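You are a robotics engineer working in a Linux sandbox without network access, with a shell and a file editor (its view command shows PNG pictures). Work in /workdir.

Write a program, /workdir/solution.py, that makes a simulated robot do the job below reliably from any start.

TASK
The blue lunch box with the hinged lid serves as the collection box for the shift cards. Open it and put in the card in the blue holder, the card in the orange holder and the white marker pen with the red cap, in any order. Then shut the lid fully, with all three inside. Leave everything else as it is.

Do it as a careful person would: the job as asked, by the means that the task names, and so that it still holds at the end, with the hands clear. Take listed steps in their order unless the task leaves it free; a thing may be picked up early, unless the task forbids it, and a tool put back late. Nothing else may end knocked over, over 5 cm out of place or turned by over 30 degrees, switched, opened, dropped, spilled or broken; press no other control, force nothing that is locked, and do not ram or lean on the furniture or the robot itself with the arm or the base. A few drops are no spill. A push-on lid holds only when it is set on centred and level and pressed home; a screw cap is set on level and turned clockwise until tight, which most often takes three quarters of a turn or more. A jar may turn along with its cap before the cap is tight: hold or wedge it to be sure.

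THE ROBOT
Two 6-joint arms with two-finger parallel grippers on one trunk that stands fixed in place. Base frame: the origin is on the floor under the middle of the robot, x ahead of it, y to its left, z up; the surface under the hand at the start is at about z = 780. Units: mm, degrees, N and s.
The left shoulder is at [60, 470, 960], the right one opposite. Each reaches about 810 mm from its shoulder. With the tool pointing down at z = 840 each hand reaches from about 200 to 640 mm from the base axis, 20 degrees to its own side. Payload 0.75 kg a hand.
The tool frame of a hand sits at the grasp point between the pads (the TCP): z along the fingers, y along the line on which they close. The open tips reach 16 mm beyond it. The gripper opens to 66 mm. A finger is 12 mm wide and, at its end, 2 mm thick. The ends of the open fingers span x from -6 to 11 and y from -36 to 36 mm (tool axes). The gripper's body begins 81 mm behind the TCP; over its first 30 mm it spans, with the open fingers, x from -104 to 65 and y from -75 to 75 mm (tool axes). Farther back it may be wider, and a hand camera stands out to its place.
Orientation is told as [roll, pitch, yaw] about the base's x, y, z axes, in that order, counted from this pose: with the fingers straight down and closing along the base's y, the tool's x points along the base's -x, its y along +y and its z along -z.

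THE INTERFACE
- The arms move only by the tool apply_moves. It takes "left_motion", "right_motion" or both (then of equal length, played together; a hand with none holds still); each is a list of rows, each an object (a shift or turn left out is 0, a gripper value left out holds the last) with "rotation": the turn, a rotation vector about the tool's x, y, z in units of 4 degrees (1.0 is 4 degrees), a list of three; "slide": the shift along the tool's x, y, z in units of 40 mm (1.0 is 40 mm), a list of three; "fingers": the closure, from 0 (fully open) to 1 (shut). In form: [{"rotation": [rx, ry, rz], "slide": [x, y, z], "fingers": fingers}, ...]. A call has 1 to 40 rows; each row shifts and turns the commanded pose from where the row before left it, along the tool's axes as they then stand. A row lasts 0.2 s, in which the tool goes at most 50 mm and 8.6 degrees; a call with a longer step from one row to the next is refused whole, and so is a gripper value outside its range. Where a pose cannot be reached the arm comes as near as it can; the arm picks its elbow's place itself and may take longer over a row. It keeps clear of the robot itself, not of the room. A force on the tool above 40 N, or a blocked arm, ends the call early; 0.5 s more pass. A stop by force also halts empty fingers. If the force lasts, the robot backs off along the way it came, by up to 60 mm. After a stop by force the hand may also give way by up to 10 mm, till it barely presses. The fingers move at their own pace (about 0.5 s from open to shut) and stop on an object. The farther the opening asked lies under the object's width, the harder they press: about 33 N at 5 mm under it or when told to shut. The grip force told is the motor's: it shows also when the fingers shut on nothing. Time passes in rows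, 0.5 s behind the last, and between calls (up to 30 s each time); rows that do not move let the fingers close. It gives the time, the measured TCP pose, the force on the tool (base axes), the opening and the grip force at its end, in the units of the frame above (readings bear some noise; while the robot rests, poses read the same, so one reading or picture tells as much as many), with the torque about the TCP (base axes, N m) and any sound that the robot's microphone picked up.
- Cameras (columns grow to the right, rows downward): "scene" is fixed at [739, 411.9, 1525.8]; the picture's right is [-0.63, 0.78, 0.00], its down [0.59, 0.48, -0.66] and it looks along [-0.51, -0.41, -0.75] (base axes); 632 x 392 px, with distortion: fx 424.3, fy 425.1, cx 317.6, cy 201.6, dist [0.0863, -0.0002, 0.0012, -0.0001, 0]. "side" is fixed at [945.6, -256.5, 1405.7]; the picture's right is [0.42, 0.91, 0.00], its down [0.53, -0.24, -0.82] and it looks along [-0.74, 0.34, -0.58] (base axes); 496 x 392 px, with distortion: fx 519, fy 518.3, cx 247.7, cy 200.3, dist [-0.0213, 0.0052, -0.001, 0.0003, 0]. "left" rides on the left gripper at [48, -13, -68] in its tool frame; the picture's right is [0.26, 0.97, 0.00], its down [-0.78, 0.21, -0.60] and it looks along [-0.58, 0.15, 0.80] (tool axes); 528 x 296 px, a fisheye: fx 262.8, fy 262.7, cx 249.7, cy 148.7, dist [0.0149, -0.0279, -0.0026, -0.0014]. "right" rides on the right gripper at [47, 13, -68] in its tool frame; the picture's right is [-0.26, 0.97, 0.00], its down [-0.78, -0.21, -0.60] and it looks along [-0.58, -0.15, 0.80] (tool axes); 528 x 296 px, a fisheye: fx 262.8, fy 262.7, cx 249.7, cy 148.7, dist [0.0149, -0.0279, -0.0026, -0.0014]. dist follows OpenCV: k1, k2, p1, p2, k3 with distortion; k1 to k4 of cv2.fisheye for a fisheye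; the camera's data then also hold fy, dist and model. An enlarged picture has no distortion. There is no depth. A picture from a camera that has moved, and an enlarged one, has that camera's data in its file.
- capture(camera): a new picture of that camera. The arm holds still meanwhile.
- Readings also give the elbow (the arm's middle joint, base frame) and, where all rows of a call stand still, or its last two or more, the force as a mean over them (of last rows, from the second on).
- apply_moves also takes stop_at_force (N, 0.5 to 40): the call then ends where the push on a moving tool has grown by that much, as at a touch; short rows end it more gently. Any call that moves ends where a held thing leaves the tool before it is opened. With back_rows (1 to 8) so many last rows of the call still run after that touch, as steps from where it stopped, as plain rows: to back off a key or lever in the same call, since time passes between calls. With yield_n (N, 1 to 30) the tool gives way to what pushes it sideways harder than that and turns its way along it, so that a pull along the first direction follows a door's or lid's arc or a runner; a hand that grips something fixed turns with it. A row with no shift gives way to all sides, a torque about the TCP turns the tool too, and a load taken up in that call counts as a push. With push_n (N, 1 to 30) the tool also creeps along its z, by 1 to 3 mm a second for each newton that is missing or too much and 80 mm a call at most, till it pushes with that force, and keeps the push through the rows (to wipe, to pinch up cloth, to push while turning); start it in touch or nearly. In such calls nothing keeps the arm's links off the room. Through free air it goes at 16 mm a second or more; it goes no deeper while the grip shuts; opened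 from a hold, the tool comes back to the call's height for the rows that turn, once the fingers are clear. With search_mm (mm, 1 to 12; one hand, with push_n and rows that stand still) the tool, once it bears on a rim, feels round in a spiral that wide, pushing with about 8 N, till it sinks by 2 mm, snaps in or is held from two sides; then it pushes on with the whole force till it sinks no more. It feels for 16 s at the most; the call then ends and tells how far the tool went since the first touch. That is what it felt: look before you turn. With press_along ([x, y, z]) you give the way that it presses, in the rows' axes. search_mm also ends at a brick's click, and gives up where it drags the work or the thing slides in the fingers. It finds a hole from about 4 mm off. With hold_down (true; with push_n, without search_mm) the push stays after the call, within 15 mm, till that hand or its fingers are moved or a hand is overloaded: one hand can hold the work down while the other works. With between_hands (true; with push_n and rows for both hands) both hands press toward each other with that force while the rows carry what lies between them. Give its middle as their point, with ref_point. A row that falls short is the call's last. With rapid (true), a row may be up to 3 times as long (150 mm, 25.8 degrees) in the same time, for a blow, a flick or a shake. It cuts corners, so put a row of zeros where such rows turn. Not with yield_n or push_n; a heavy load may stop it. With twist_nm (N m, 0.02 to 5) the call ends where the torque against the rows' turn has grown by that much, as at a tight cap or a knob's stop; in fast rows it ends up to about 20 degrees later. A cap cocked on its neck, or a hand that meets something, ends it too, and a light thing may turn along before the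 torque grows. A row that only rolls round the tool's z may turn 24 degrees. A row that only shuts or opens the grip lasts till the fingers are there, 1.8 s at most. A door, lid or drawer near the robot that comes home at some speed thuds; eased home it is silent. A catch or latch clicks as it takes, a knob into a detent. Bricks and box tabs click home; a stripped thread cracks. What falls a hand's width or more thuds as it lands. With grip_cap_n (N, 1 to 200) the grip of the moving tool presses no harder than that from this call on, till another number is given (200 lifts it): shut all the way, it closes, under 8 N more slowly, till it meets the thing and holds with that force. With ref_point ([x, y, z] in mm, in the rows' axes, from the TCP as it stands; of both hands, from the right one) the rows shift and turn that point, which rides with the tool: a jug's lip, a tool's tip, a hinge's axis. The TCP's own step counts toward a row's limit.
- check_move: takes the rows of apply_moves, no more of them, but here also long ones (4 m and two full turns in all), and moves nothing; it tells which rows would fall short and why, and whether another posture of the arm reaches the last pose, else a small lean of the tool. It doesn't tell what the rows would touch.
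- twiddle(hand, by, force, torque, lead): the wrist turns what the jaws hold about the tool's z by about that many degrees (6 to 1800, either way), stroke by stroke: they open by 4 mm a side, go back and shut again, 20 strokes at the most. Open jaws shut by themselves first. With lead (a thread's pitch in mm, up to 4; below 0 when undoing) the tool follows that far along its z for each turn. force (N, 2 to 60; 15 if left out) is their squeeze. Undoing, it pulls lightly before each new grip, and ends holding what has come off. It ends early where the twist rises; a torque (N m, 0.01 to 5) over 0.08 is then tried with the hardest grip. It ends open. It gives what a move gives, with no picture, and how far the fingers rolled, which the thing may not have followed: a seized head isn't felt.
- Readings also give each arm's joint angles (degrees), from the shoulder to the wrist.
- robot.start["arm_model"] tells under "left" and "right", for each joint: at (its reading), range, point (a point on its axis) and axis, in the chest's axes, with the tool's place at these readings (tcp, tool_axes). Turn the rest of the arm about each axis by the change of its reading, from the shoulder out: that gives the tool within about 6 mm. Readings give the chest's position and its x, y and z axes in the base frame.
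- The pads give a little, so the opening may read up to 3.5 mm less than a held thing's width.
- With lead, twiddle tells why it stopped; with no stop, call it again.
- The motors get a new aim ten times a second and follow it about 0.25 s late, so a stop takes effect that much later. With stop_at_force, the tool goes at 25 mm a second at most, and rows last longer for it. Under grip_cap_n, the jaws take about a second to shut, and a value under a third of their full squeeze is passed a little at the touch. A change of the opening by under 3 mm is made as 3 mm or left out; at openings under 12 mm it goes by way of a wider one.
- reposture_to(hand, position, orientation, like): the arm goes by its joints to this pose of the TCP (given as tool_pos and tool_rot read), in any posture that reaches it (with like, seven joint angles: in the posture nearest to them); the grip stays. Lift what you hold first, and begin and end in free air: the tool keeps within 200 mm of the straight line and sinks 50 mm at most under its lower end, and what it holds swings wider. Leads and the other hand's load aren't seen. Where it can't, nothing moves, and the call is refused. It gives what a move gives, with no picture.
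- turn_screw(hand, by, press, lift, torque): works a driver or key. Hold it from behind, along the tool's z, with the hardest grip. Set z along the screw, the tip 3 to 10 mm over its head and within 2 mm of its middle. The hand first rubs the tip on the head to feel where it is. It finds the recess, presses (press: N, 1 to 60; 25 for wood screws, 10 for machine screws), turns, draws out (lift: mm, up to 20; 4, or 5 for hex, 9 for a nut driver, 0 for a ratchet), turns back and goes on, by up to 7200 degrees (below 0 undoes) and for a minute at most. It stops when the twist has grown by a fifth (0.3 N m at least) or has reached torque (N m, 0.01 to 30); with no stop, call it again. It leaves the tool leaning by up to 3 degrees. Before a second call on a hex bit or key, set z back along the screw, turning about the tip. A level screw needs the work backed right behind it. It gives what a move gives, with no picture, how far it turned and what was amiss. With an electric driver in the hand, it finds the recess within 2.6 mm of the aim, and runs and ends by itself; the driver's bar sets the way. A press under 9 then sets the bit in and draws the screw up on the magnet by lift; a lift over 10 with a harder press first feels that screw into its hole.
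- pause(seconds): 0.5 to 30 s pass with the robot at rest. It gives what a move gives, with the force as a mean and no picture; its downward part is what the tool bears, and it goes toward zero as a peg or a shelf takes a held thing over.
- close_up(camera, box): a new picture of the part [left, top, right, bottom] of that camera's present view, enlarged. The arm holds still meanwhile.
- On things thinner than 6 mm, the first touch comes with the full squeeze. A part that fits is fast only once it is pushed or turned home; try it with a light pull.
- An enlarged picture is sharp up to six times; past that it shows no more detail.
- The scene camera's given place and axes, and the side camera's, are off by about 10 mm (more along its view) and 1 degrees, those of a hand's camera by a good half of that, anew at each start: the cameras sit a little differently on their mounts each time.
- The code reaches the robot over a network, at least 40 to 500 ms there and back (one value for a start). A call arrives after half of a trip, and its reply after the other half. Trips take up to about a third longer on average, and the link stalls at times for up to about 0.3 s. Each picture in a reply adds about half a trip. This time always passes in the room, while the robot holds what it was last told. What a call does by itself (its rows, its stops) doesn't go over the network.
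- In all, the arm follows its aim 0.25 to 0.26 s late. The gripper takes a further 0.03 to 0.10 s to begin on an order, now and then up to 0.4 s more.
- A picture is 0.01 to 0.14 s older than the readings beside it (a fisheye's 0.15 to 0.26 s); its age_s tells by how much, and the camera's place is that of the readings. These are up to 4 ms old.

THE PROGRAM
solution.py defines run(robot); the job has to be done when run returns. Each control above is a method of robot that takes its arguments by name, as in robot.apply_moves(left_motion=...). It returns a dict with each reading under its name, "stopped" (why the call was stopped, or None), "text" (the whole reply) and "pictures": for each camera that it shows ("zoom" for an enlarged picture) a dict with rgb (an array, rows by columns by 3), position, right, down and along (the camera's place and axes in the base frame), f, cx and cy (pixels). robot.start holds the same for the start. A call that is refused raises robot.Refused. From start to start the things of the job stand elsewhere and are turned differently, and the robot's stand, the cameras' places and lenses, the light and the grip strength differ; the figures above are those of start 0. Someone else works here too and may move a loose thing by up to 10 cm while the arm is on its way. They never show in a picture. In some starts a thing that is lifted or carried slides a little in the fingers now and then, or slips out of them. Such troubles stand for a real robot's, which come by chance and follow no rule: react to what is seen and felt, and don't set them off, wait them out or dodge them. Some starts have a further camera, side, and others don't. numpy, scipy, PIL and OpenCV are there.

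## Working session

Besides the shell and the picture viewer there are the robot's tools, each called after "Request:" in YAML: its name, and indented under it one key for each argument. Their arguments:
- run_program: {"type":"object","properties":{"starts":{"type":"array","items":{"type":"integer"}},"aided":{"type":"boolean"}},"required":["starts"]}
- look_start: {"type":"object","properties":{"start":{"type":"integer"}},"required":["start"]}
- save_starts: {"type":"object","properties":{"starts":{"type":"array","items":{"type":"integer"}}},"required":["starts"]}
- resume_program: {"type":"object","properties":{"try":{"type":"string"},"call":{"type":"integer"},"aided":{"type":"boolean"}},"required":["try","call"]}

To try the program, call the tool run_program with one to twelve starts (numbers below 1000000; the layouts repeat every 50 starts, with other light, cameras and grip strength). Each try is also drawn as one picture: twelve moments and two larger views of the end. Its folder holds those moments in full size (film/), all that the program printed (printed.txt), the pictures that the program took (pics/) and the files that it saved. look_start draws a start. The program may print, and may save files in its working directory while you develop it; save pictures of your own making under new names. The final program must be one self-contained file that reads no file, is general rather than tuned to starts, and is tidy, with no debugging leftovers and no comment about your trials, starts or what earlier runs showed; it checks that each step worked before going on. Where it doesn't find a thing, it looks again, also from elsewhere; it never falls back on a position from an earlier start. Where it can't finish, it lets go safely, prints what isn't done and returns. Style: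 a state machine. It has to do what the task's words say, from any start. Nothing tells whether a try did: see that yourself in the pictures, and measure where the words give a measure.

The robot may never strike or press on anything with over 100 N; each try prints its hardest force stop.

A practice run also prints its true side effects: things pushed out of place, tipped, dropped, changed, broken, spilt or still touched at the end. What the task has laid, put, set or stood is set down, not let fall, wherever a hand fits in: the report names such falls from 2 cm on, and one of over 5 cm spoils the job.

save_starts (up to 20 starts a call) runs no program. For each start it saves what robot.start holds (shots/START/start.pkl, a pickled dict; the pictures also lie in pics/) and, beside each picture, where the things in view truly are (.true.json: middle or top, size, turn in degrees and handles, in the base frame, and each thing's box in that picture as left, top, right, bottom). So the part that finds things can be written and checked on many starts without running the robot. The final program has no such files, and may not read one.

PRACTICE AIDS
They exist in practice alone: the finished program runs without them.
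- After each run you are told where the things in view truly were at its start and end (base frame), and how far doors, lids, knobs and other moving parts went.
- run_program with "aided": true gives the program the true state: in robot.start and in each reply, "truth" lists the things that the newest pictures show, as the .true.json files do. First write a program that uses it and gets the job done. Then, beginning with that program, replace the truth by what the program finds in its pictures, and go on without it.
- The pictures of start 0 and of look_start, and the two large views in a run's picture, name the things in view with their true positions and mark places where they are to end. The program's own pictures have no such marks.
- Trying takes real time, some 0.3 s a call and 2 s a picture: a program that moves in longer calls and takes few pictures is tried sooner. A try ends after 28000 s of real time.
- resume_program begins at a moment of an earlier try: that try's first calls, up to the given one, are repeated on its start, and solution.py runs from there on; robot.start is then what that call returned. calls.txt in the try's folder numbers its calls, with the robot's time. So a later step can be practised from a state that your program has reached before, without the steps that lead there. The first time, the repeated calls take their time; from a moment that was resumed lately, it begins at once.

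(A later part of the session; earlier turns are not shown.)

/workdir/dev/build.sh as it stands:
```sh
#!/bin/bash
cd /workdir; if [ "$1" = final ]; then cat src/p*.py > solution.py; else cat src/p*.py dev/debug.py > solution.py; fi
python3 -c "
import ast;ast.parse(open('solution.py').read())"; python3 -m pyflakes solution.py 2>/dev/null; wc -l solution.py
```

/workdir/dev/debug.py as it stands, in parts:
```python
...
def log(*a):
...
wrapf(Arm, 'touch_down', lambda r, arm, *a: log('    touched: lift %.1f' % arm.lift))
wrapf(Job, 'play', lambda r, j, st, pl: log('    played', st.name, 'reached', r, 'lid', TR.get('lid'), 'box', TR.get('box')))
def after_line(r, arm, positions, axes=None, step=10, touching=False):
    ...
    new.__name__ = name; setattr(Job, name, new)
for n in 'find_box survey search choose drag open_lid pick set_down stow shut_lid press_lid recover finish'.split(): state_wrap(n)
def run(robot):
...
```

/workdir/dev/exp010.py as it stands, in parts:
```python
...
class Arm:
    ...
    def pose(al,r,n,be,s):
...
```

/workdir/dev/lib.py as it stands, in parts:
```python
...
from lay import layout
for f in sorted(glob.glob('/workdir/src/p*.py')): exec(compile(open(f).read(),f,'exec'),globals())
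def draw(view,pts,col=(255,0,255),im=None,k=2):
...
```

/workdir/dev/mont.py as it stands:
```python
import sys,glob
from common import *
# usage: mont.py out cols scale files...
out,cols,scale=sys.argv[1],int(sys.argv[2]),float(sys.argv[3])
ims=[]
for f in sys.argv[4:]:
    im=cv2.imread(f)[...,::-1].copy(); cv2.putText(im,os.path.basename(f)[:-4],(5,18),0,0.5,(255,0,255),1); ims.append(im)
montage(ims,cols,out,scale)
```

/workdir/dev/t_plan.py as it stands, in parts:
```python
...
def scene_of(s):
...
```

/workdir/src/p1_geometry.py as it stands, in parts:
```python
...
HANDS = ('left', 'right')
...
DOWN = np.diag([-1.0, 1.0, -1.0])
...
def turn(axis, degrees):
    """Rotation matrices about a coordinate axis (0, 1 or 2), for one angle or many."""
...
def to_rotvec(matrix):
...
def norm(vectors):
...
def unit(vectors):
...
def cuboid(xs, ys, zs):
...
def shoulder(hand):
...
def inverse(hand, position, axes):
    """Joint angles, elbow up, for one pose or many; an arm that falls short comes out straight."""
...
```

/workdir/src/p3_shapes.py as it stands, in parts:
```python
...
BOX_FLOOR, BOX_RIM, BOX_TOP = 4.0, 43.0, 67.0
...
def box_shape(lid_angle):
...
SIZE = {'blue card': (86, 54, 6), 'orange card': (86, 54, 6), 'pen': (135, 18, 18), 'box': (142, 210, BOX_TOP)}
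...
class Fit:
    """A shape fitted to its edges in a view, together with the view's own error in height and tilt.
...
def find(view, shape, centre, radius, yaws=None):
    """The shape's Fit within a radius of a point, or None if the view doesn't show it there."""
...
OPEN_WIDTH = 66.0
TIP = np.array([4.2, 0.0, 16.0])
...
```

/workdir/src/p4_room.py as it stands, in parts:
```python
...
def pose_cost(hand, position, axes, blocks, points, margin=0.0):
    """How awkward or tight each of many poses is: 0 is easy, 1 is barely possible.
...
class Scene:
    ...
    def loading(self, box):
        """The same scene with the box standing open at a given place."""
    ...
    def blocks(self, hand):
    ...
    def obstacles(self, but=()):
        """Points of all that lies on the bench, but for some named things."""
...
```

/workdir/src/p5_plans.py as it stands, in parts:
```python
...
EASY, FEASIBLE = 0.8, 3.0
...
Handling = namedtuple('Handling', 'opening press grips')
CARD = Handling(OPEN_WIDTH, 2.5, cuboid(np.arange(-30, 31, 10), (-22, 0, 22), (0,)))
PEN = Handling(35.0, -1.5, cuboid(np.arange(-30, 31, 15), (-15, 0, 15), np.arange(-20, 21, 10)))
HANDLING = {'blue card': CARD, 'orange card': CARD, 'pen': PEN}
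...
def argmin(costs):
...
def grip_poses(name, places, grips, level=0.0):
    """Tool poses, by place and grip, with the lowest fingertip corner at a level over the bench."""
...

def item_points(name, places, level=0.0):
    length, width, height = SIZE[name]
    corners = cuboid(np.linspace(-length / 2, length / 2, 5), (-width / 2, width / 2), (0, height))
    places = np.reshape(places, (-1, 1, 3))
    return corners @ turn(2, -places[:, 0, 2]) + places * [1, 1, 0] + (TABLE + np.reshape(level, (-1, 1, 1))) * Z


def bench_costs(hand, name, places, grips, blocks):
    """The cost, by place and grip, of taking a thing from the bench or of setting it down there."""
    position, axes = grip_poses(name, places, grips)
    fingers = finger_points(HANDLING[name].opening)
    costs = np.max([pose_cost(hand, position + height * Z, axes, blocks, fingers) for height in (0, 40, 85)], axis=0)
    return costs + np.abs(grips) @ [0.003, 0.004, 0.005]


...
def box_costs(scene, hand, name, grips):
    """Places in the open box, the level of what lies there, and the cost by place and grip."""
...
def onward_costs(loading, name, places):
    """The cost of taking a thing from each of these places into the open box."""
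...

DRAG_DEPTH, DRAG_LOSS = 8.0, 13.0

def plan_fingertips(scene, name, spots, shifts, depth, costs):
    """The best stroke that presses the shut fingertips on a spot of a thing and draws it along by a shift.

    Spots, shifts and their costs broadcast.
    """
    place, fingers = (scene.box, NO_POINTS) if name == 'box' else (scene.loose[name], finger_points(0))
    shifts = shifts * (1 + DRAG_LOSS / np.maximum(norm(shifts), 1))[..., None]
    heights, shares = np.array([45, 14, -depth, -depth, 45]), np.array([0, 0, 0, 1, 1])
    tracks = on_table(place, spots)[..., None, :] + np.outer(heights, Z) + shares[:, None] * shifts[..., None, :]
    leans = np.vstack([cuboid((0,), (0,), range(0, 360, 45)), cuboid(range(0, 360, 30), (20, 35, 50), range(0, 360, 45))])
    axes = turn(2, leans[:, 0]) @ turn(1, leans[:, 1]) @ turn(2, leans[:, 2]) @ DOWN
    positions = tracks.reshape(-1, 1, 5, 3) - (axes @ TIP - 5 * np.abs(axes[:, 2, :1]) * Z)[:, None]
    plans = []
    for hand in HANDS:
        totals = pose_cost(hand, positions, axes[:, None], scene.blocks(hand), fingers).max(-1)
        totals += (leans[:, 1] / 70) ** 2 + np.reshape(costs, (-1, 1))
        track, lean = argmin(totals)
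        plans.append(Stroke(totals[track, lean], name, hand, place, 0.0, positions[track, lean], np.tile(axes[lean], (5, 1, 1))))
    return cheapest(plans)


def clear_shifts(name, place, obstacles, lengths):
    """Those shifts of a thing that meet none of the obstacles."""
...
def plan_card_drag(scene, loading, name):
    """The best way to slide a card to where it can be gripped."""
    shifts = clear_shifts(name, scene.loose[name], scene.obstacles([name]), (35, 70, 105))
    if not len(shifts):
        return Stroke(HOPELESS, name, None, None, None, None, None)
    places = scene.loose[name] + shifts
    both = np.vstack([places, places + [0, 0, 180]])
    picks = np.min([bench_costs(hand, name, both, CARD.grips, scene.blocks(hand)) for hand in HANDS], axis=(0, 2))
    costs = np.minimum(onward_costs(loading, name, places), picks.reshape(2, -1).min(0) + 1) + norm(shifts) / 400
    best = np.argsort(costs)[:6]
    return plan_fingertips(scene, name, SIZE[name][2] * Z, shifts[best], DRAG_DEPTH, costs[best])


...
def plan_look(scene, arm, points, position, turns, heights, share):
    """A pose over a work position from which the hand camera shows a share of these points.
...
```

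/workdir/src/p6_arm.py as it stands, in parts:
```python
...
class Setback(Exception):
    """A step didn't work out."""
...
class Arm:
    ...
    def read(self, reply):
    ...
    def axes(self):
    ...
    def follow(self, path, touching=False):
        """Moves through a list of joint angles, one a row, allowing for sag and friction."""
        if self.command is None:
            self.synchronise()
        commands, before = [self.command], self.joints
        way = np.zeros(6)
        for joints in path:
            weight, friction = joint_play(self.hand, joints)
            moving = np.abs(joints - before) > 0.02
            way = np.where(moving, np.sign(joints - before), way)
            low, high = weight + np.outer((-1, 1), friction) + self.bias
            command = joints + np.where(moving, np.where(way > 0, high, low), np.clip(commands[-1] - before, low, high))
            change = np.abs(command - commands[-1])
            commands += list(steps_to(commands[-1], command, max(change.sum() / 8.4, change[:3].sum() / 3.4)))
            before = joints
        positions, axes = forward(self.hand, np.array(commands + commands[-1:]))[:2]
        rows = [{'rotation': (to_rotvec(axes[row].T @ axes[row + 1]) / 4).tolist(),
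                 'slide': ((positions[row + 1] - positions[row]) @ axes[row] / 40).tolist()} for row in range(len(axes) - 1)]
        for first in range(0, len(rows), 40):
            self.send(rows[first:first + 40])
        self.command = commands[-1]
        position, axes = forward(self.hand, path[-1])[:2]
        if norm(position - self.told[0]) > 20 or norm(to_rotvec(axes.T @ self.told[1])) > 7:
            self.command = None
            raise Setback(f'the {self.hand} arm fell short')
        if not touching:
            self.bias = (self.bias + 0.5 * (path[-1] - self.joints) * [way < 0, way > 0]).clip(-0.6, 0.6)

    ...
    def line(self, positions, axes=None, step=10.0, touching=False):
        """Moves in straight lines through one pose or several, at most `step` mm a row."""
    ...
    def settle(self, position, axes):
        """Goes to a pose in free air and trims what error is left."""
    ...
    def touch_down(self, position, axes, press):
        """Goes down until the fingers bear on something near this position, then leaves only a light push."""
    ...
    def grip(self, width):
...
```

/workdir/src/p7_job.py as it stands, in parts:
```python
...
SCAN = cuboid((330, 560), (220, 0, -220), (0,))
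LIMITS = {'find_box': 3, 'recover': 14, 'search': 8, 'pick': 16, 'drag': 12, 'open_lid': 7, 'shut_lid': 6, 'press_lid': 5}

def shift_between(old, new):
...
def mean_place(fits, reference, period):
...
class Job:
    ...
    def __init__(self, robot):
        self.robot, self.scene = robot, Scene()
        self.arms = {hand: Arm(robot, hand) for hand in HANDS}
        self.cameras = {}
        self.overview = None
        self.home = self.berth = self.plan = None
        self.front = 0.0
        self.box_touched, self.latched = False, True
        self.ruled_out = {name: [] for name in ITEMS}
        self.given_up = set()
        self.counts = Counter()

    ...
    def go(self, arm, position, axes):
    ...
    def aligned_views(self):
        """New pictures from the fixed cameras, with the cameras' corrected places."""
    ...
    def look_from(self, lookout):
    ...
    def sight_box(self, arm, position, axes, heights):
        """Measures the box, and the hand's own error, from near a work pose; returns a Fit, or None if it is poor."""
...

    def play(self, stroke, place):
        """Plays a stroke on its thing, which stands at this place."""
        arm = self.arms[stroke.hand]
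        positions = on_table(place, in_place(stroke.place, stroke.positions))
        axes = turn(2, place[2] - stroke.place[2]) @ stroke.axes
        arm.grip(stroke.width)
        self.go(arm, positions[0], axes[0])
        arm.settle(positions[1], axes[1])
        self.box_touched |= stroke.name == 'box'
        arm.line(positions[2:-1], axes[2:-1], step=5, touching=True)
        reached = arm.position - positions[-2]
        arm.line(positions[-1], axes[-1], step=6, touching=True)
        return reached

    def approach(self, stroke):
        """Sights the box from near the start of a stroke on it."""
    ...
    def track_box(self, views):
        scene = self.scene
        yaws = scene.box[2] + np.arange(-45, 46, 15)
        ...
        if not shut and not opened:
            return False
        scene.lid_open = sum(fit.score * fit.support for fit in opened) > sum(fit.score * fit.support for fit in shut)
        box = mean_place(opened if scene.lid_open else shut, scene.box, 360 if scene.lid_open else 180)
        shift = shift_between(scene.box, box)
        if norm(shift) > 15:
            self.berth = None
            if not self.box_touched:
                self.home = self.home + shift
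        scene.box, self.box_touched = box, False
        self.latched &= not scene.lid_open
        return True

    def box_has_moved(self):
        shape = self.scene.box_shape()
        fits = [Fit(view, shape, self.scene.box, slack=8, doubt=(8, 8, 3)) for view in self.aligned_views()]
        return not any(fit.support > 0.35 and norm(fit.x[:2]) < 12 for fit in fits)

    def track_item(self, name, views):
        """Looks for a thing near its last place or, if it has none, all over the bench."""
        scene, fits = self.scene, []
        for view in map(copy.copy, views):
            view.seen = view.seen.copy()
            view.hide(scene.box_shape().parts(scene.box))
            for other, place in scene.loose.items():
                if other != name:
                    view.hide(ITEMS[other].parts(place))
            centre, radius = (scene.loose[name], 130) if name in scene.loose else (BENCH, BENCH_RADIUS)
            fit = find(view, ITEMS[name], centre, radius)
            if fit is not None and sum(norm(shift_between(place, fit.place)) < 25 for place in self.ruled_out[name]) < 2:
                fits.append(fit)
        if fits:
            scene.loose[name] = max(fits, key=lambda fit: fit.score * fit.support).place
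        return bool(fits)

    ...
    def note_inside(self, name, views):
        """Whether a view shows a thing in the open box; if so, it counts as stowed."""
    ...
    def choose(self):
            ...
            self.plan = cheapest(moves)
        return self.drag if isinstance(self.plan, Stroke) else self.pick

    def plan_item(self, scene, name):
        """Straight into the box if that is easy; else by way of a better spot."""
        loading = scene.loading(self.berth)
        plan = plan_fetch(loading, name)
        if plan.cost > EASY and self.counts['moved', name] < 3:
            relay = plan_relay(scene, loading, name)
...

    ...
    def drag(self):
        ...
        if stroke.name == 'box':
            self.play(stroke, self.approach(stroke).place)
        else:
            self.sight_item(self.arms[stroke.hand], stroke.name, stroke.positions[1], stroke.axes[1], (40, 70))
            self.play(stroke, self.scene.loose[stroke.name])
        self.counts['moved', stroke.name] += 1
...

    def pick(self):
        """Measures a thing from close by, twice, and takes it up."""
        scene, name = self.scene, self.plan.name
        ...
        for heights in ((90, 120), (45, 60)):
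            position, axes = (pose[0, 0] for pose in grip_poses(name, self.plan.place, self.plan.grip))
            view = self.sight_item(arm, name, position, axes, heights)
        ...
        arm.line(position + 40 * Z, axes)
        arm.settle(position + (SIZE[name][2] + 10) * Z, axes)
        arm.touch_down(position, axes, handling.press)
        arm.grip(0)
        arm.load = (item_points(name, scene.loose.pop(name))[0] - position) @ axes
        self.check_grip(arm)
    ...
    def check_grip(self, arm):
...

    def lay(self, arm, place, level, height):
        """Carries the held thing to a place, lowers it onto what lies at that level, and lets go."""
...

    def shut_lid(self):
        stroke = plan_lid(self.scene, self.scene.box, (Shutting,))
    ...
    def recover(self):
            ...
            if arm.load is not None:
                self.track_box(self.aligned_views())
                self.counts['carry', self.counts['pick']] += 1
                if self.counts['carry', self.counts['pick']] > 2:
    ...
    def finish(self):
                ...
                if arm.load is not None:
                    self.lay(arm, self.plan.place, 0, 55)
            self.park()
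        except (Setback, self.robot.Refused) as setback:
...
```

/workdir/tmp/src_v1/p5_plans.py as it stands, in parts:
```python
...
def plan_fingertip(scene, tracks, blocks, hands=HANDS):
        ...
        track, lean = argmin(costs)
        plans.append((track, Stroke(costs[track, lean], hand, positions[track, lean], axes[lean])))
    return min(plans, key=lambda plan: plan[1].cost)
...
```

```bash
cd /workdir/dev && cat > t_d.py <<'E'
from t_plan import *
np.set_printoptions(precision=1,suppress=True,linewidth=200)
sc=scene_of(20); n='blue card'
sc.loose={n:np.array([724,190,89.]),'pen':np.array([334,177,209.]),'orange card':np.array([302,-84,0.])}
ld=sc.loading(sc.box)
sh=clear_shifts(n, sc.loose[n], sc.obstacles([n]), (35,70,105)); print(len(sh))
d=plan_card_drag(sc,ld,n); print(d.cost,d.hand,d.positions,d.axes[0])
print(inverse(d.hand,d.positions,d.axes))
places=sc.loose[n]+sh
print(np.column_stack([sh[:,:2],onward_costs(ld,n,places)])[-14:])
E
python3 t_d.py; cd ..; grep -n "find H blue" runs/019_start20/log.txt; ls runs/019_start20/pics | grep left.png | tr '\n' ' '; cd dev; python3 mont.py ../tmp/a.png 2 1 ../runs/019_start20/film/02_73s.png ../runs/019_start20/pics/025_left.png
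```

```text
40
9.05717205122071 left [[714.4 190.  848.3]
 [714.4 190.  817.3]
 [714.4 190.  795.3]
 [605.4 235.2 795.3]
 [605.4 235.2 848.3]] [[-0.6  0.   0.8]
 [ 0.   1.  -0. ]
 [-0.8  0.  -0.6]]
[[ 29.2  58.7  48.4 -41.8  34.1  56.2]
 [ 29.2  61.7  48.4 -45.   31.9  60.1]
 [ 29.2  64.2  47.8 -47.3  30.5  62.8]
 [ 30.9  42.9  92.9 -93.4  23.2 114.7]
 [ 30.9  36.1  93.2 -78.5  23.7  98.5]]
[[  26.8  -64.7   50. ]
 [  49.5  -49.5   50. ]
 [  64.7  -26.8   50. ]
 [ 105.     0.    50. ]
 [  97.    40.2   50. ]
 [ -97.    40.2    2.9]
 [-105.     0.     3.8]
 [ -97.   -40.2   50. ]
 [ -74.2  -74.2   50. ]
 [ -40.2  -97.    50. ]
 [  -0.  -105.    50. ]
 [  40.2  -97.    50. ]
 [  74.2  -74.2   50. ]
 [  97.   -40.2   50. ]]
29:     find H blue card 35 (sc 0.61 sup 0.99, ([676. , 207.6,  90.4]), err, ([-0. , -7.4, -1.6]), x, ([-0.7, -1.8,  0.8]))
127:     find H blue card 35 (sc 0.57 sup 0.96, ([723. , 183.3,  86.6]), err, ([ -1. , -10.7,  -2.4]), x, ([0.4, 0.9, 4.7]))
148:     find H blue card 35 (sc 0.68 sup 0.76, ([723.6, 183. ,  86.7]), err, ([ -0.4, -11. ,  -2.3]), x, ([0.1, 0.1, 0.2]))
000_left.png 015_left.png 025_left.png 044_left.png 048_left.png 121_left.png 141_left.png 159_left.png 178_left.png 181_left.png 195_left.png 203_left.png 211_left.png 214_left.png 226_left.png 234_left.png 242_left.png 
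```

```bash
cd /workdir && python3 - <<'E'
import re
def sub(f,a,b):
    s=open(f).read(); assert s.count(a)==1,(f,a,s.count(a)); open(f,'w').write(s.replace(a,b))
P5,P6,P7='src/p5_plans.py','src/p6_arm.py','src/p7_job.py'
sub(P5,"PEN = Handling(35.0, -1.5, cuboid(np.arange(-30, 31, 15), (-15, 0, 15), np.arange(-20, 21, 10)))",
"PEN = Handling(35.0, 1.5, cuboid(np.arange(-45, 46, 15), (-20, 0), np.arange(-30, 31, 10)))")
sub(P5,"return costs + np.abs(grips) @ [0.003, 0.004, 0.005]","return costs + np.square(grips / [70, 70, 45]).sum(1)")
sub(P5,'''    shifts = clear_shifts(name, scene.loose[name], scene.obstacles([name]), (35, 70, 105))''',
'''    shifts = clear_shifts(name, scene.loose[name], scene.obstacles([name]), (35, 70, 105, 140))''')
sub(P5,'''    costs = np.minimum(onward_costs(loading, name, places), picks.reshape(2, -1).min(0) + 1) + norm(shifts) / 400
    best = np.argsort(costs)[:6]''','''    reach = np.min([norm((places - shoulder(hand))[:, :2]) for hand in HANDS], axis=0)
    nearer = 4 + np.maximum(reach - 520, 0) / 60
    costs = np.min([onward_costs(loading, name, places), picks.reshape(2, -1).min(0) + 1, nearer], axis=0) + norm(shifts) / 400
    best = np.argsort(costs)[:12]''')
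sub(P5,'"""The best way to slide a card to where it can be gripped."""','"""The best way to slide a card to where it can be gripped, or else nearer to an arm."""')
sub(P6,'''        if norm(position - self.told[0]) > 20 or norm(to_rotvec(axes.T @ self.told[1])) > 7:''',
'''        if norm(position - self.told[0]) > 20 + 8 * touching or norm(to_rotvec(axes.T @ self.told[1])) > 7 + 5 * touching:''')
sub(P7,'''    def play(self, stroke, place):
        """Plays a stroke on its thing, which stands at this place."""''','''    def play(self, stroke, place, bearing=0.0):
        """Plays a stroke on its thing, which stands at this place; with a bearing, it first feels for its top."""''')
sub(P7,'''        arm.line(positions[2:-1], axes[2:-1], step=5, touching=True)
''','''        if bearing:
            arm.touch_down(positions[2] + bearing * Z, axes[2], bearing)
        arm.line(positions[2:-1], axes[2:-1], step=5, touching=True)
''')
sub(P7,"self.play(stroke, self.approach(stroke).place)\n        else:","self.play(stroke, self.approach(stroke).place, DRAG_DEPTH)\n        else:")
sub(P7,"self.play(stroke, self.scene.loose[stroke.name])","self.play(stroke, self.scene.loose[stroke.name], DRAG_DEPTH)")
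sub(P5,"DRAG_DEPTH, DRAG_LOSS = 8.0, 13.0","DRAG_DEPTH, DRAG_LOSS = 7.0, 11.0")
sub(P7,"if plan.cost > EASY and self.counts['moved', name] < 3:","if plan.cost > (EASY if self.counts['moved', name] < 3 else 2 * FEASIBLE):")
sub(P7,'''    def box_has_moved(self):
        shape = self.scene.box_shape()
        fits = [Fit(view, shape, self.scene.box, slack=8, doubt=(8, 8, 3)) for view in self.aligned_views()]
        return not any(fit.support > 0.35 and norm(fit.x[:2]) < 12 for fit in fits)
''','''    def box_has_moved(self):
        """Whether the fixed cameras, past the hand, show the box at another place; if so, that place is noted."""
        scene, views = self.scene, self.aligned_views()
        fits = (Fit(view, scene.box_shape(), scene.box, slack=8, doubt=(8, 8, 3)) for view in views)
        if any(fit.support > 0.5 and norm(fit.x[:2]) < 12 for fit in fits):
            return False
        fits = [find(view, scene.box_shape(), scene.box, 140, scene.box[2] + np.arange(-45, 46, 15)) for view in views]
        fits = [fit for fit in fits if fit is not None and fit.support > 0.4]
        return bool(fits) and self.note_box(mean_place(fits, scene.box, 360))

    def note_box(self, place):
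        """Takes over the box's place and tells whether it is a new one."""
        shift = shift_between(self.scene.box, place)
        moved = norm(shift) > 15
        if moved:
            self.berth = None
            if not self.box_touched:
                self.home = self.home + shift
        self.scene.box, self.box_touched = place, False
        return moved
''')
sub(P7,'''        box = mean_place(opened if scene.lid_open else shut, scene.box, 360 if scene.lid_open else 180)
        shift = shift_between(scene.box, box)
        if norm(shift) > 15:
            self.berth = None
            if not self.box_touched:
                self.home = self.home + shift
        scene.box, self.box_touched = box, False
''','''        self.note_box(mean_place(opened if scene.lid_open else shut, scene.box, 360 if scene.lid_open else 180))
''')
sub(P7,"        return self.drag if isinstance(self.plan, Stroke) else self.pick\n",
"""        if isinstance(self.plan, Stroke):
            return self.drag
        return self.aim if self.plan.spot is None else self.pick
""")
sub(P7,'''    def pick(self):
''','''    def aim(self):
        """Measures the open box from where the hand will come, while the hand is still empty."""
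        arm = self.arms[self.plan.hand]
        position, axes = grip_pose(self.plan.name, *self.place_inside(self.scene.box), self.plan.grip)
        fit = self.sight_box(arm, position, axes, (80, 110, 140))
        if fit is None and self.box_has_moved():
            return self.survey
        self.error_at_box = arm.twist, arm.lift, 0 if fit is None else fit.place - self.scene.box
        return self.pick

    def place_inside(self, box):
        """The best place in the open box, and its level, for the planned grip."""
        places, levels, costs = box_costs(self.scene.loading(box), self.plan.hand, self.plan.name, self.plan.grip[None])
        return places[costs.argmin()], levels[costs.argmin()]

    def pick(self):
''')
s=open(P7).read()
s=s.replace("position, axes = (pose[0, 0] for pose in grip_poses(name, self.plan.place, self.plan.grip))","position, axes = grip_pose(name, self.plan.place, 0, self.plan.grip)")
a=s.index("    def lay(self"); b=s.index("    def shut_lid(self")
s=s[:a]+'''    def carry(self, arm, place, level, height):
        position, axes = grip_pose(self.plan.name, place, level, self.plan.grip)
        self.go(arm, position + height * Z, axes)
        self.check_grip(arm)

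    def lay(self, arm, place, level):
        """Lowers the held thing onto what lies at a place and level, lets go and rises again."""
        name, start = self.plan.name, arm.position
        position, axes = grip_pose(name, place, level, self.plan.grip)
        arm.line(position + 2 * Z, axes, step=6, touching=True)
        self.check_grip(arm)
        if arm.position[2] > position[2] + 15:
            raise Setback(f'the {name} came down on something')
        arm.grip(min(HANDLING[name].opening, SIZE[name][1] + 14))
        arm.load = None
        arm.line(start + 10 * Z, axes, touching=True)
        arm.grip(OPEN_WIDTH)

    def set_down(self):
        name, arm = self.plan.name, self.arms[self.plan.hand]
        self.carry(arm, self.plan.spot, 0, 45)
        self.lay(arm, self.plan.spot, 0)
        self.scene.loose[name] = self.plan.spot
        self.counts['moved', name] += 1
        return self.survey

    def stow(self):
        """Lays the held thing on the floor of the box and looks whether it is there."""
        scene, name, arm = self.scene, self.plan.name, self.arms[self.plan.hand]
        arm.twist, arm.lift, offset = self.error_at_box
        place, level = self.place_inside(scene.box + offset)
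        self.carry(arm, place, level, BOX_RIM + 20 - level)
        if self.box_has_moved():
            return self.stow
        self.box_touched = True
        self.lay(arm, place, level)
        position, axes = grip_pose(name, place, level, self.plan.grip)
        self.note_inside(name, [self.look_from(plan_look(scene, arm, item_points(name, place, level)[0], position, axes, (75, 100), 1))])
        return self.survey

'''+s[b:]
open(P7,'w').write(s)
sub(P7,'''        arm.settle(position + (SIZE[name][2] + 10) * Z, axes)
        arm.touch_down(position, axes, handling.press)
''','''        arm.settle(position + (SIZE[name][2] + 10) * Z, axes)
        early = abs(axes[2, 1]) * (handling.opening - SIZE[name][1]) / 2
        arm.touch_down(position + early * Z, axes, early + handling.press)
''')
sub(P7,"                self.track_box(self.aligned_views())\n","")
sub(P7,"                    self.lay(arm, self.plan.place, 0, 55)\n","                    self.carry(arm, self.plan.place, 0, 45)\n                    self.lay(arm, self.plan.place, 0)\n")
sub(P7,"self.home = self.berth = self.plan = None","self.home = self.berth = self.plan = self.error_at_box = None")
sub(P7,"'pick': 16,","'aim': 16, 'pick': 16, 'stow': 16,")
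sub(P7,"            loading = scene.loading(self.berth)\n            if self.plan.spot is None:","            loading = scene.loading(self.berth)\n            if self.plan.spot is None:")
sub(P5,'''def item_points(name''','''def grip_pose(name, place, level, grip):
    position, axes = grip_poses(name, place, grip, level)
    return position[0, 0], axes[0, 0]


def item_points(name''')
D='dev/debug.py'
sub(D,"lambda r, j, st, pl: log(","lambda r, j, st, pl, *a: log(")
sub(D,"drag open_lid pick","drag open_lid aim pick")
E
dev/build.sh; cd dev; python3 t_d.py | head -8; time python3 t_plan.py 5 16 20 33
```

```text
1857 solution.py
40
6.234519947515169 left [[714.4 190.  848.3]
 [714.4 190.  817.3]
 [714.4 190.  796.3]
 [574.9 247.8 796.3]
 [574.9 247.8 848.3]] [[-0.6  0.   0.8]
 [ 0.   1.  -0. ]
 [-0.8  0.  -0.6]]
 5 [0. 0.] open 1.3r66.0 shut 0.4r | b 0.0l | o 0.0r | p 50.0l R 2.0l 4s
16 [-115.   48.] open 1.7l66.0 shut 0.4l drag 0.2 | b 1.0l R 0.8l | o 0.5r | p 2.3l R 0.1l 12s
20 [0. 0.] open 0.0l0.0 shut 0.4l | b 50.0l R 50.0N D 0.6 [-116.    0.] | o 50.0l R 4.8r D 1.5 [-81.   0.] | p 4.3l R 0.8l 7s
33 [0. 0.] open 1.3l66.0 shut 0.4l | b 0.0l | o 0.2r | p 50.0l R 1.9l 4s
real	0m29.358s
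user	0m29.184s
sys	0m0.318s
```

```bash
cd /workdir && cat > dev/ed.py <<'E'
P1,P2,P3,P4,P5,P6,P7=['/workdir/src/'+n+'.py' for n in 'p1_geometry p2_vision p3_shapes p4_room p5_plans p6_arm p7_job'.split()]
D='/workdir/dev/debug.py'
def sub(f,a,b):
    s=open(f).read(); assert s.count(a)==1,(f,a,s.count(a)); open(f,'w').write(s.replace(a,b))
def between(f,a,b,new):
    s=open(f).read(); i=s.index(a); j=s.index(b,i) if b else len(s); open(f,'w').write(s[:i]+new+s[j:])
E
cd dev && python3 - <<'E'
from ed import *
between(P5,"    leans = np.vstack([cuboid((0,)","    plans = []\n    for hand in HANDS:\n        totals",
'''    slopes = [(20, 20), (35, 35), (35, 10), (50, 50), (50, 20)]
    turns = [(0, 0, 0)] + [(heading, *slope) for heading in range(0, 360, 30) for slope in slopes]
    heading, first, last, spin = np.array([(*option, spin) for option in turns for spin in range(0, 360, 45)]).T[..., None]
    axes = turn(2, heading) @ turn(1, first + shares * (last - first)) @ turn(2, spin) @ DOWN
    positions = tracks.reshape(-1, 1, 5, 3) - (axes @ TIP - 5 * np.abs(axes[..., 2, :1]) * Z)
''')
sub(P5,'''        totals = pose_cost(hand, positions, axes[:, None], scene.blocks(hand), fingers).max(-1)
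        totals += (leans[:, 1] / 70) ** 2 + np.reshape(costs, (-1, 1))
''','''        totals = pose_cost(hand, positions, axes, scene.blocks(hand), fingers).max(-1)
        totals += ((first / 70) ** 2 + (first - last) / 100).T + np.reshape(costs, (-1, 1))
''')
sub(P5,"positions[track, lean], np.tile(axes[lean], (5, 1, 1))))","positions[track, lean], axes[lean]))")
E
time python3 t_d.py | head -14; cd ..; dev/build.sh
```

```text
40
6.234519947515169 left [[714.4 190.  848.3]
 [714.4 190.  817.3]
 [714.4 190.  796.3]
 [574.9 247.8 796.3]
 [574.9 247.8 848.3]] [[-0.6  0.   0.8]
 [ 0.   1.  -0. ]
 [-0.8  0.  -0.6]]
[[  29.2   58.7   48.4  -41.8   34.1   56.2]
 [  29.2   61.7   48.4  -45.    31.9   60.1]
 [  29.2   64.1   47.9  -47.2   30.6   62.7]
 [  31.6   38.7  101.9 -103.6   24.4  126.4]
 [  31.6   31.5  102.2  -88.2   23.6  109.6]]
[[  26.8  -64.7   50. ]
1859 solution.py
real	0m2.249s
user	0m2.285s
sys	0m0.147s
```

```bash
cd /workdir/dev && cat >> t_d.py <<'E'
pl=np.array([[574.9+10-(574.9+10-595),243,89]])
both=np.vstack([places, places + [0, 0, 180]])
picks = np.min([bench_costs(hand, n, both, CARD.grips, sc.blocks(hand)) for hand in HANDS], axis=(0, 2)).reshape(2,-1).min(0)
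k=picks<49
print(np.column_stack([sh[k,:2],onward_costs(ld,n,places)[k],picks[k]]))
for s in sh[k]:
    p=plan_fingertips(sc,n,6*Z,s[None],7,0); print(s[:2],round(p.cost,1),p.axes[0][:,2],p.axes[-1][:,2], inverse('left',p.positions,p.axes)[[2,3]].ravel())
E
python3 t_d.py | tail -16
```

```text
 [  64.7  -26.8   50. ]
 [ 105.     0.    50. ]
 [  97.    40.2   50. ]
 [ -97.    40.2    3. ]
 [-105.     0.     3.9]
 [ -97.   -40.2   50. ]
 [ -74.2  -74.2   50. ]
 [ -40.2  -97.    50. ]
 [  -0.  -105.    50. ]
 [  40.2  -97.    50. ]
 [  74.2  -74.2   50. ]
 [  97.   -40.2   50. ]]
[[ -97.    40.2    3.     1.7]
 [-105.     0.     3.9    1.8]]
[-97.   40.2] 5.7 [ 0.8 -0.  -0.6] [ 0.8 -0.  -0.6] [ 29.2  64.1  47.9 -47.2  30.6  62.7  30.9  43.   92.4 -92.4  23.2 113.7]
[-105.    0.] 6.0 [ 0.8 -0.  -0.6] [ 0.3 -0.  -0.9] [ 29.2  64.1  47.9 -47.2  30.6  62.7  30.4  52.6  58.8 -12.7  51.8  36.7]
```

```bash
cd /workdir/dev && python3 - <<'E'
from ed import *
sub(P5,"slopes = [(20, 20), (35, 35), (35, 10), (50, 50), (50, 20)]","slopes = [(18, 18), (32, 32), (32, 10), (40, 40), (40, 15)]")
sub(P5,"    return plan_fingertips(scene, name, SIZE[name][2] * Z, shifts[best], DRAG_DEPTH, costs[best])",
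"""    spots = SIZE[name][2] * Z + 11 * unit(shifts[best]) @ turn(2, scene.loose[name][2])
    return plan_fingertips(scene, name, spots, shifts[best], DRAG_DEPTH, costs[best])""")
E
python3 t_d.py | head -14; cd ..; dev/build.sh
```

```text
40
1.830642870064659 left [[707.7 197.7 849.2]
 [707.7 197.7 818.2]
 [707.7 197.7 797.2]
 [574.3 252.  796.8]
 [574.3 252.  848.8]] [[-0.7  0.5  0.6]
 [ 0.4  0.9 -0.3]
 [-0.6  0.  -0.8]]
[[ 21.2  56.9  46.9   9.4  36.9 -14.3]
 [ 21.2  59.5  47.8  10.3  33.5 -15.4]
 [ 21.2  61.6  47.8  10.9  31.4 -16.1]
 [ 22.3  42.7  77.3   2.8  45.2  -9.5]
 [ 22.3  37.9  75.3   2.5  52.   -9. ]]
[[  26.8  -64.7   50. ]
1860 solution.py
```

Request:
run_program:
  starts: [20,26,2,3,4,6]
  aided: true

```text
start 20: the program ran to its end; ended at 639 s after 242 calls; force stops 1, the hardest at 40 N; side effects: marker is still touched; marker was dropped, not set down; marker pen was let fall 20 cm into its place; picture: runs/020_start20/film.png
truly, at the start (base frame, mm): second lunch box lid middle [440.0, 59.0, 847.0], turned to -0.0 degrees (shut 0.0, open 105.0); shift card holder middle [676.0, 215.0, 783.0], turned 92.0 degrees; shift card holder middle [528.0, -91.0, 783.0], turned -11.0 degrees; marker pen middle [343.0, -96.0, 789.0], turned -42.0 degrees; lunch box middle [440.0, 57.0, 801.0], turned 170.0 degrees; height gauge set key middle [600.0, -181.0, 977.0], slid to -0.0 (shut 0.0, open 5.0); height gauge plunger middle [600.0, -210.0, 1004.0], slid to -0.0 (shut 0.0, open 60.0); steel hob knob middle [299.0, -292.0, 792.0], turned 176.0 degrees; steel hob knob middle [351.0, -291.0, 792.0], turned -180.0 degrees; steel hob knob middle [398.0, -292.0, 792.0], turned -177.0 degrees; 20 mm gauge block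 middle [465.0, -250.0, 790.0], turned -176.0 degrees
truly, at the end (base frame, mm): second lunch box lid middle [440.0, 49.0, 847.0], turned to -0.0 degrees (shut 0.0, open 105.0); shift card holder middle [446.0, 44.0, 787.0], turned 81.0 degrees; lunch box top [440.0, 46.0, 784.0], turned 171.0 degrees; shift card holder middle [422.0, 47.0, 793.0], turned -98.0 degrees; marker pen middle [171.0, 261.0, 842.0], turned 0.0 degrees; steel hob knob middle [299.0, -292.0, 792.0], turned 176.0 degrees; steel hob knob middle [351.0, -291.0, 792.0], turned -180.0 degrees; steel hob knob middle [398.0, -292.0, 792.0], turned -177.0 degrees; 20 mm gauge block middle [465.0, -250.0, 790.0], turned -176.0 degrees; cotton rag middle [437.0, -452.0, 781.0], its own corners [[571.0, -364.0, 781.0], [314.0, -359.0, 782.0], [307.0, -531.0, 781.0], [563.0, -536.0, 781.0]], 100% lying open; height gauge plunger middle [600.0, -210.0, 1004.0], slid to -0.0 (shut 0.0, open 60.0); lunch box middle [440.0, 46.0, 801.0], turned 171.0 degrees; height gauge set key middle [600.0, -181.0, 977.0], slid to -0.0 (shut 0.0, open 5.0)
truly, parts that move: second lunch box lid turns from 0 (shut) to 105 (open) degrees: -0 at the start, -0 to 105 on the way, -0 at the end; height gauge set key slides from 0 (shut) to 5 (open) mm: -0 at the start, -0 to -0 on the way, -0 at the end; height gauge plunger slides from 0 (shut) to 60 (open) mm: -0 at the start, -0 to -0 on the way, -0 at the end; main bench right drawer slides from 0 (shut) to 320 (open) mm: 0 at the start, 0 to 0 on the way, 0 at the end
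Setback in drag: the orange card is not where it was
Setback in pick: the left arm stopped: stopped in row 1 (left hand): the force on the tool passed its limit at 40 N (the readings are from after the stop); the commanded pose is now the measured one
Setback in pick: the pen is not where it was
The pen is out of reach.
Not done: the pen is not in the box.
{'drag': 3, ('moved', 'blue card'): 1, 'pick': 6, 'set_down': 2, ('moved', 'pen'): 1, ('moved', 'orange card'): 2, 'recover': 3, 'open_lid': 1, 'aim': 4, 'stow': 2, 'shut_lid': 1} 754s

start 26: the program ran to its end; ended at 561 s after 195 calls; force stops 0; side effects: none; picture: runs/020_start26/film.png
truly, at the start (base frame, mm): second lunch box lid middle [499.0, 2.0, 847.0], turned to -0.0 degrees (shut 0.0, open 105.0); shift card holder middle [482.0, 212.0, 783.0], turned 148.0 degrees; shift card holder middle [318.0, -121.0, 783.0], turned 4.0 degrees; marker pen middle [299.0, -7.0, 789.0], turned -59.0 degrees; steel hob knob middle [349.0, -292.0, 792.0], turned 176.0 degrees; steel hob knob middle [401.0, -291.0, 792.0], turned -180.0 degrees; steel hob knob middle [448.0, -292.0, 792.0], turned -177.0 degrees; lunch box middle [496.0, 2.0, 801.0], turned 93.0 degrees; 20 mm gauge block middle [515.0, -250.0, 790.0], turned -176.0 degrees; height gauge plunger middle [650.0, -210.0, 1004.0], slid to -0.0 (shut 0.0, open 60.0); height gauge set key middle [650.0, -181.0, 977.0], slid to -0.0 (shut 0.0, open 5.0)
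truly, at the end (base frame, mm): second lunch box lid middle [502.0, 5.0, 847.0], turned to -0.0 degrees (shut 0.0, open 105.0); shift card holder middle [494.0, -2.0, 787.0], turned 178.0 degrees; lunch box top [499.0, 6.0, 784.0], turned 88.0 degrees; shift card holder middle [504.0, -15.0, 793.0], turned -92.0 degrees; marker pen middle [507.0, -14.0, 805.0], turned -122.0 degrees; steel hob knob middle [349.0, -292.0, 792.0], turned 176.0 degrees; steel hob knob middle [401.0, -291.0, 792.0], turned -180.0 degrees; steel hob knob middle [448.0, -292.0, 792.0], turned -177.0 degrees; 20 mm gauge block middle [515.0, -250.0, 790.0], turned -176.0 degrees
truly, parts that move: second lunch box lid turns from 0 (shut) to 105 (open) degrees: -0 at the start, -0 to 105 on the way, -0 at the end; height gauge plunger slides from 0 (shut) to 60 (open) mm: -0 at the start, -0 to -0 on the way, -0 at the end; height gauge set key slides from 0 (shut) to 5 (open) mm: -0 at the start, -0 to -0 on the way, -0 at the end; main bench right drawer slides from 0 (shut) to 320 (open) mm: 0 at the start, 0 to 0 on the way, 0 at the end
Done: both cards and the pen are in the shut box.
{'pick': 4, 'set_down': 1, ('moved', 'pen'): 1, 'drag': 2, ('moved', 'box'): 2, 'open_lid': 1, 'aim': 3, 'stow': 3, 'shut_lid': 1} 610s

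start 2: the program ran to its end; ended at 525 s after 182 calls; force stops 0; side effects: none; picture: runs/020_start2/film.png
truly, at the start (base frame, mm): second lunch box lid middle [552.0, 14.0, 847.0], turned to -0.0 degrees (shut 0.0, open 105.0); shift card holder middle [437.0, 159.0, 783.0], turned -157.0 degrees; shift card holder middle [414.0, -234.0, 783.0], turned 66.0 degrees; marker pen middle [402.0, -140.0, 789.0], turned -18.0 degrees; steel hob knob middle [349.0, -342.0, 792.0], turned 176.0 degrees; steel hob knob middle [401.0, -341.0, 792.0], turned -180.0 degrees; lunch box middle [552.0, 17.0, 801.0], turned -3.0 degrees; steel hob knob middle [448.0, -342.0, 792.0], turned -177.0 degrees; height gauge set key middle [650.0, -231.0, 977.0], slid to -0.0 (shut 0.0, open 5.0); height gauge plunger middle [650.0, -260.0, 1004.0], slid to -0.0 (shut 0.0, open 60.0); 20 mm gauge block middle [515.0, -300.0, 790.0], turned -176.0 degrees
truly, at the end (base frame, mm): second lunch box lid middle [554.0, 23.0, 847.0], turned to -0.0 degrees (shut 0.0, open 105.0); shift card holder middle [510.0, 28.0, 787.0], turned -4.0 degrees; lunch box top [554.0, 25.0, 784.0], turned -4.0 degrees; shift card holder middle [510.0, 26.0, 793.0], turned -4.0 degrees; marker pen middle [532.0, 30.0, 805.0], turned 25.0 degrees; steel hob knob middle [349.0, -342.0, 792.0], turned 176.0 degrees; steel hob knob middle [401.0, -341.0, 792.0], turned -180.0 degrees; steel hob knob middle [448.0, -342.0, 792.0], turned -177.0 degrees; 20 mm gauge block middle [515.0, -300.0, 790.0], turned -176.0 degrees
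truly, parts that move: second lunch box lid turns from 0 (shut) to 105 (open) degrees: -0 at the start, -0 to 105 on the way, -0 at the end; height gauge set key slides from 0 (shut) to 5 (open) mm: -0 at the start, -0 to -0 on the way, -0 at the end; height gauge plunger slides from 0 (shut) to 60 (open) mm: -0 at the start, -0 to -0 on the way, -0 at the end; main bench right drawer slides from 0 (shut) to 320 (open) mm: 0 at the start, 0 to 0 on the way, 0 at the end
Done: both cards and the pen are in the shut box.
{'pick': 5, 'set_down': 2, ('moved', 'blue card'): 1, 'open_lid': 1, 'aim': 3, 'stow': 3, ('moved', 'orange card'): 1, 'shut_lid': 1} 547s

start 3: the program ran to its end; ended at 663 s after 206 calls; force stops 0; side effects: shift card on the floor; shift card was dropped, not set down; shift card holder was let fall 77 cm into its place; picture: runs/020_start3/film.png
truly, at the start (base frame, mm): second lunch box lid middle [490.0, -33.0, 847.0], turned to -0.0 degrees (shut 0.0, open 105.0); shift card holder middle [391.0, 239.0, 783.0], turned -7.0 degrees; shift card holder middle [371.0, -177.0, 783.0], turned -95.0 degrees; marker pen middle [334.0, 74.0, 789.0], turned 47.0 degrees; steel hob knob middle [349.0, -292.0, 792.0], turned 176.0 degrees; steel hob knob middle [401.0, -291.0, 792.0], turned -180.0 degrees; lunch box middle [493.0, -33.0, 801.0], turned -92.0 degrees; steel hob knob middle [448.0, -292.0, 792.0], turned -177.0 degrees; height gauge plunger middle [650.0, -210.0, 1004.0], slid to -0.0 (shut 0.0, open 60.0); height gauge set key middle [650.0, -181.0, 977.0], slid to -0.0 (shut 0.0, open 5.0); 20 mm gauge block middle [515.0, -250.0, 790.0], turned -176.0 degrees
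truly, at the end (base frame, mm): second lunch box lid middle [503.0, -22.0, 847.0], turned to -0.0 degrees (shut 0.0, open 105.0); lunch box top [506.0, -22.0, 784.0], turned -96.0 degrees; shift card holder middle [502.0, -43.0, 787.0], turned -156.0 degrees; marker pen middle [511.0, -24.0, 799.0], turned 69.0 degrees; steel hob knob middle [349.0, -292.0, 792.0], turned 176.0 degrees; steel hob knob middle [401.0, -291.0, 792.0], turned -180.0 degrees; steel hob knob middle [448.0, -292.0, 792.0], turned -177.0 degrees; 20 mm gauge block middle [515.0, -250.0, 790.0], turned -176.0 degrees
truly, parts that move: second lunch box lid turns from 0 (shut) to 105 (open) degrees: -0 at the start, -0 to 105 on the way, -0 at the end; height gauge plunger slides from 0 (shut) to 60 (open) mm: -0 at the start, -0 to -0 on the way, -0 at the end; height gauge set key slides from 0 (shut) to 5 (open) mm: -0 at the start, -0 to -0 on the way, -0 at the end; main bench right drawer slides from 0 (shut) to 320 (open) mm: 0 at the start, 0 to 0 on the way, 0 at the end
Setback in stow: the left arm stopped: stopped in row 26 (left hand): the held thing left the tool; the commanded pose is now the measured one
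Not done: the blue card is not in the box.
{'open_lid': 1, 'aim': 3, 'pick': 3, 'stow': 3, 'recover': 1, 'search': 2, ('not found', 'blue card'): 2, 'shut_lid': 1} 627s

start 4: the program ran to its end; ended at 720 s after 232 calls; force stops 0; side effects: shift card holder was let fall 2 cm into its place; picture: runs/020_start4/film.png
truly, at the start (base frame, mm): second lunch box lid middle [500.0, 32.0, 847.0], turned to -0.0 degrees (shut 0.0, open 105.0); shift card holder middle [542.0, 303.0, 783.0], turned 72.0 degrees; shift card holder middle [343.0, -99.0, 783.0], turned -112.0 degrees; marker pen middle [247.0, 67.0, 789.0], turned -156.0 degrees; height gauge set key middle [600.0, -131.0, 977.0], slid to -0.0 (shut 0.0, open 5.0); height gauge plunger middle [600.0, -160.0, 1004.0], slid to -0.0 (shut 0.0, open 60.0); steel hob knob middle [299.0, -242.0, 792.0], turned 176.0 degrees; steel hob knob middle [351.0, -241.0, 792.0], turned -180.0 degrees; steel hob knob middle [398.0, -242.0, 792.0], turned -177.0 degrees; 20 mm gauge block middle [465.0, -200.0, 790.0], turned -176.0 degrees; lunch box middle [497.0, 31.0, 801.0], turned 107.0 degrees
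truly, at the end (base frame, mm): second lunch box lid middle [504.0, 26.0, 847.0], turned to -0.0 degrees (shut 0.0, open 105.0); shift card holder middle [494.0, 46.0, 793.0], turned 33.0 degrees; marker pen middle [509.0, 29.0, 804.0], turned 93.0 degrees; steel hob knob middle [299.0, -242.0, 792.0], turned 176.0 degrees; steel hob knob middle [351.0, -241.0, 792.0], turned -180.0 degrees; steel hob knob middle [398.0, -242.0, 792.0], turned -177.0 degrees; 20 mm gauge block middle [465.0, -200.0, 790.0], turned -176.0 degrees; cotton rag middle [438.0, -402.0, 781.0], its own corners [[571.0, -313.0, 781.0], [315.0, -309.0, 782.0], [307.0, -481.0, 781.0], [564.0, -486.0, 781.0]], 100% lying open; height gauge plunger middle [600.0, -160.0, 1004.0], slid to -0.0 (shut 0.0, open 60.0)
truly, parts that move: second lunch box lid turns from 0 (shut) to 105 (open) degrees: -0 at the start, -0 to 105 on the way, -0 at the end; height gauge set key slides from 0 (shut) to 5 (open) mm: -0 at the start, -0 to -0 on the way, -0 at the end; height gauge plunger slides from 0 (shut) to 60 (open) mm: -0 at the start, -0 to -0 on the way, -0 at the end; main bench right drawer slides from 0 (shut) to 320 (open) mm: 0 at the start, 0 to 0 on the way, 0 at the end
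Setback in pick: the left arm stopped: stopped in row 6 (left hand): the held thing left the tool; the commanded pose is now the measured one
Setback in stow: the left arm stopped: stopped in row 9 (left hand): the held thing left the tool; the commanded pose is now the measured one
Done: both cards and the pen are in the shut box.
{'pick': 5, 'set_down': 1, ('moved', 'orange card'): 1, 'drag': 2, ('moved', 'box'): 2, 'open_lid': 1, 'aim': 4, 'recover': 2, 'stow': 3, 'shut_lid': 1} 708s

start 6: the program ran to its end; ended at 786 s after 278 calls; force stops 0; side effects: shift card was dropped, not set down; shift card holder was let fall 7 cm into its place; picture: runs/020_start6/film.png
truly, at the start (base frame, mm): second lunch box lid middle [368.0, 66.0, 847.0], turned to -0.0 degrees (shut 0.0, open 105.0); shift card holder middle [374.0, 258.0, 783.0], turned -30.0 degrees; shift card holder middle [253.0, -185.0, 783.0], turned -137.0 degrees; marker pen middle [219.0, -52.0, 789.0], turned 83.0 degrees; lunch box middle [371.0, 66.0, 801.0], turned -93.0 degrees; height gauge set key middle [600.0, -181.0, 977.0], slid to -0.0 (shut 0.0, open 5.0); steel hob knob middle [299.0, -292.0, 792.0], turned 176.0 degrees; height gauge plunger middle [600.0, -210.0, 1004.0], slid to -0.0 (shut 0.0, open 60.0); steel hob knob middle [351.0, -291.0, 792.0], turned -180.0 degrees; drilled valve casting middle [499.0, -38.0, 792.0], turned 180.0 degrees; steel hob knob middle [398.0, -292.0, 792.0], turned -177.0 degrees; 20 mm gauge block middle [465.0, -250.0, 790.0], turned -176.0 degrees; drilled valve casting middle [574.0, -39.0, 792.0], turned 180.0 degrees; main bench right drawer middle [520.0, 164.0, 666.0], slid to 0.0 (shut 0.0, open 320.0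)
truly, at the end (base frame, mm): second lunch box lid middle [376.0, 63.0, 847.0], turned to -0.0 degrees (shut 0.0, open 105.0); shift card holder middle [383.0, 72.0, 787.0], turned 1.0 degrees; lunch box top [378.0, 63.0, 784.0], turned -92.0 degrees; shift card holder middle [382.0, 22.0, 791.0], turned -12.0 degrees; marker pen middle [387.0, 41.0, 805.0], turned -63.0 degrees; steel hob knob middle [299.0, -292.0, 792.0], turned 176.0 degrees; steel hob knob middle [351.0, -291.0, 792.0], turned -180.0 degrees; steel hob knob middle [398.0, -292.0, 792.0], turned -177.0 degrees; lunch box middle [378.0, 63.0, 801.0], turned -92.0 degrees; 20 mm gauge block middle [465.0, -250.0, 790.0], turned -176.0 degrees; cotton rag middle [437.0, -452.0, 781.0], its own corners [[571.0, -364.0, 781.0], [314.0, -359.0, 782.0], [307.0, -531.0, 781.0], [563.0, -536.0, 781.0]], 100% lying open; height gauge plunger middle [600.0, -210.0, 1004.0], slid to -0.0 (shut 0.0, open 60.0); height gauge set key middle [600.0, -181.0, 977.0], slid to -0.0 (shut 0.0, open 5.0)
truly, parts that move: second lunch box lid turns from 0 (shut) to 105 (open) degrees: -0 at the start, -0 to 105 on the way, -0 at the end; height gauge set key slides from 0 (shut) to 5 (open) mm: -0 at the start, -0 to -0 on the way, -0 at the end; height gauge plunger slides from 0 (shut) to 60 (open) mm: -0 at the start, -0 to -0 on the way, -0 at the end; main bench right drawer slides from 0 (shut) to 320 (open) mm: 0 at the start, 0 to 0 on the way, 0 at the end
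Setback in stow: the left arm stopped: stopped in row 32 (left hand): the held thing left the tool; the commanded pose is now the measured one
Setback in pick: the left arm stopped: stopped in row 7 (left hand): the held thing left the tool; the commanded pose is now the measured one
Setback in stow: the right arm stopped: stopped in row 30 (right hand): the held thing left the tool; the commanded pose is now the measured one
Setback in pick: the right arm stopped: stopped in row 7 (right hand): the held thing left the tool; the commanded pose is now the measured one
Not done: the orange card is not in the box.
{'open_lid': 1, 'aim': 6, 'pick': 6, 'stow': 4, 'recover': 4, 'search': 2, ('not found', 'orange card'): 2, 'shut_lid': 1} 737s
```

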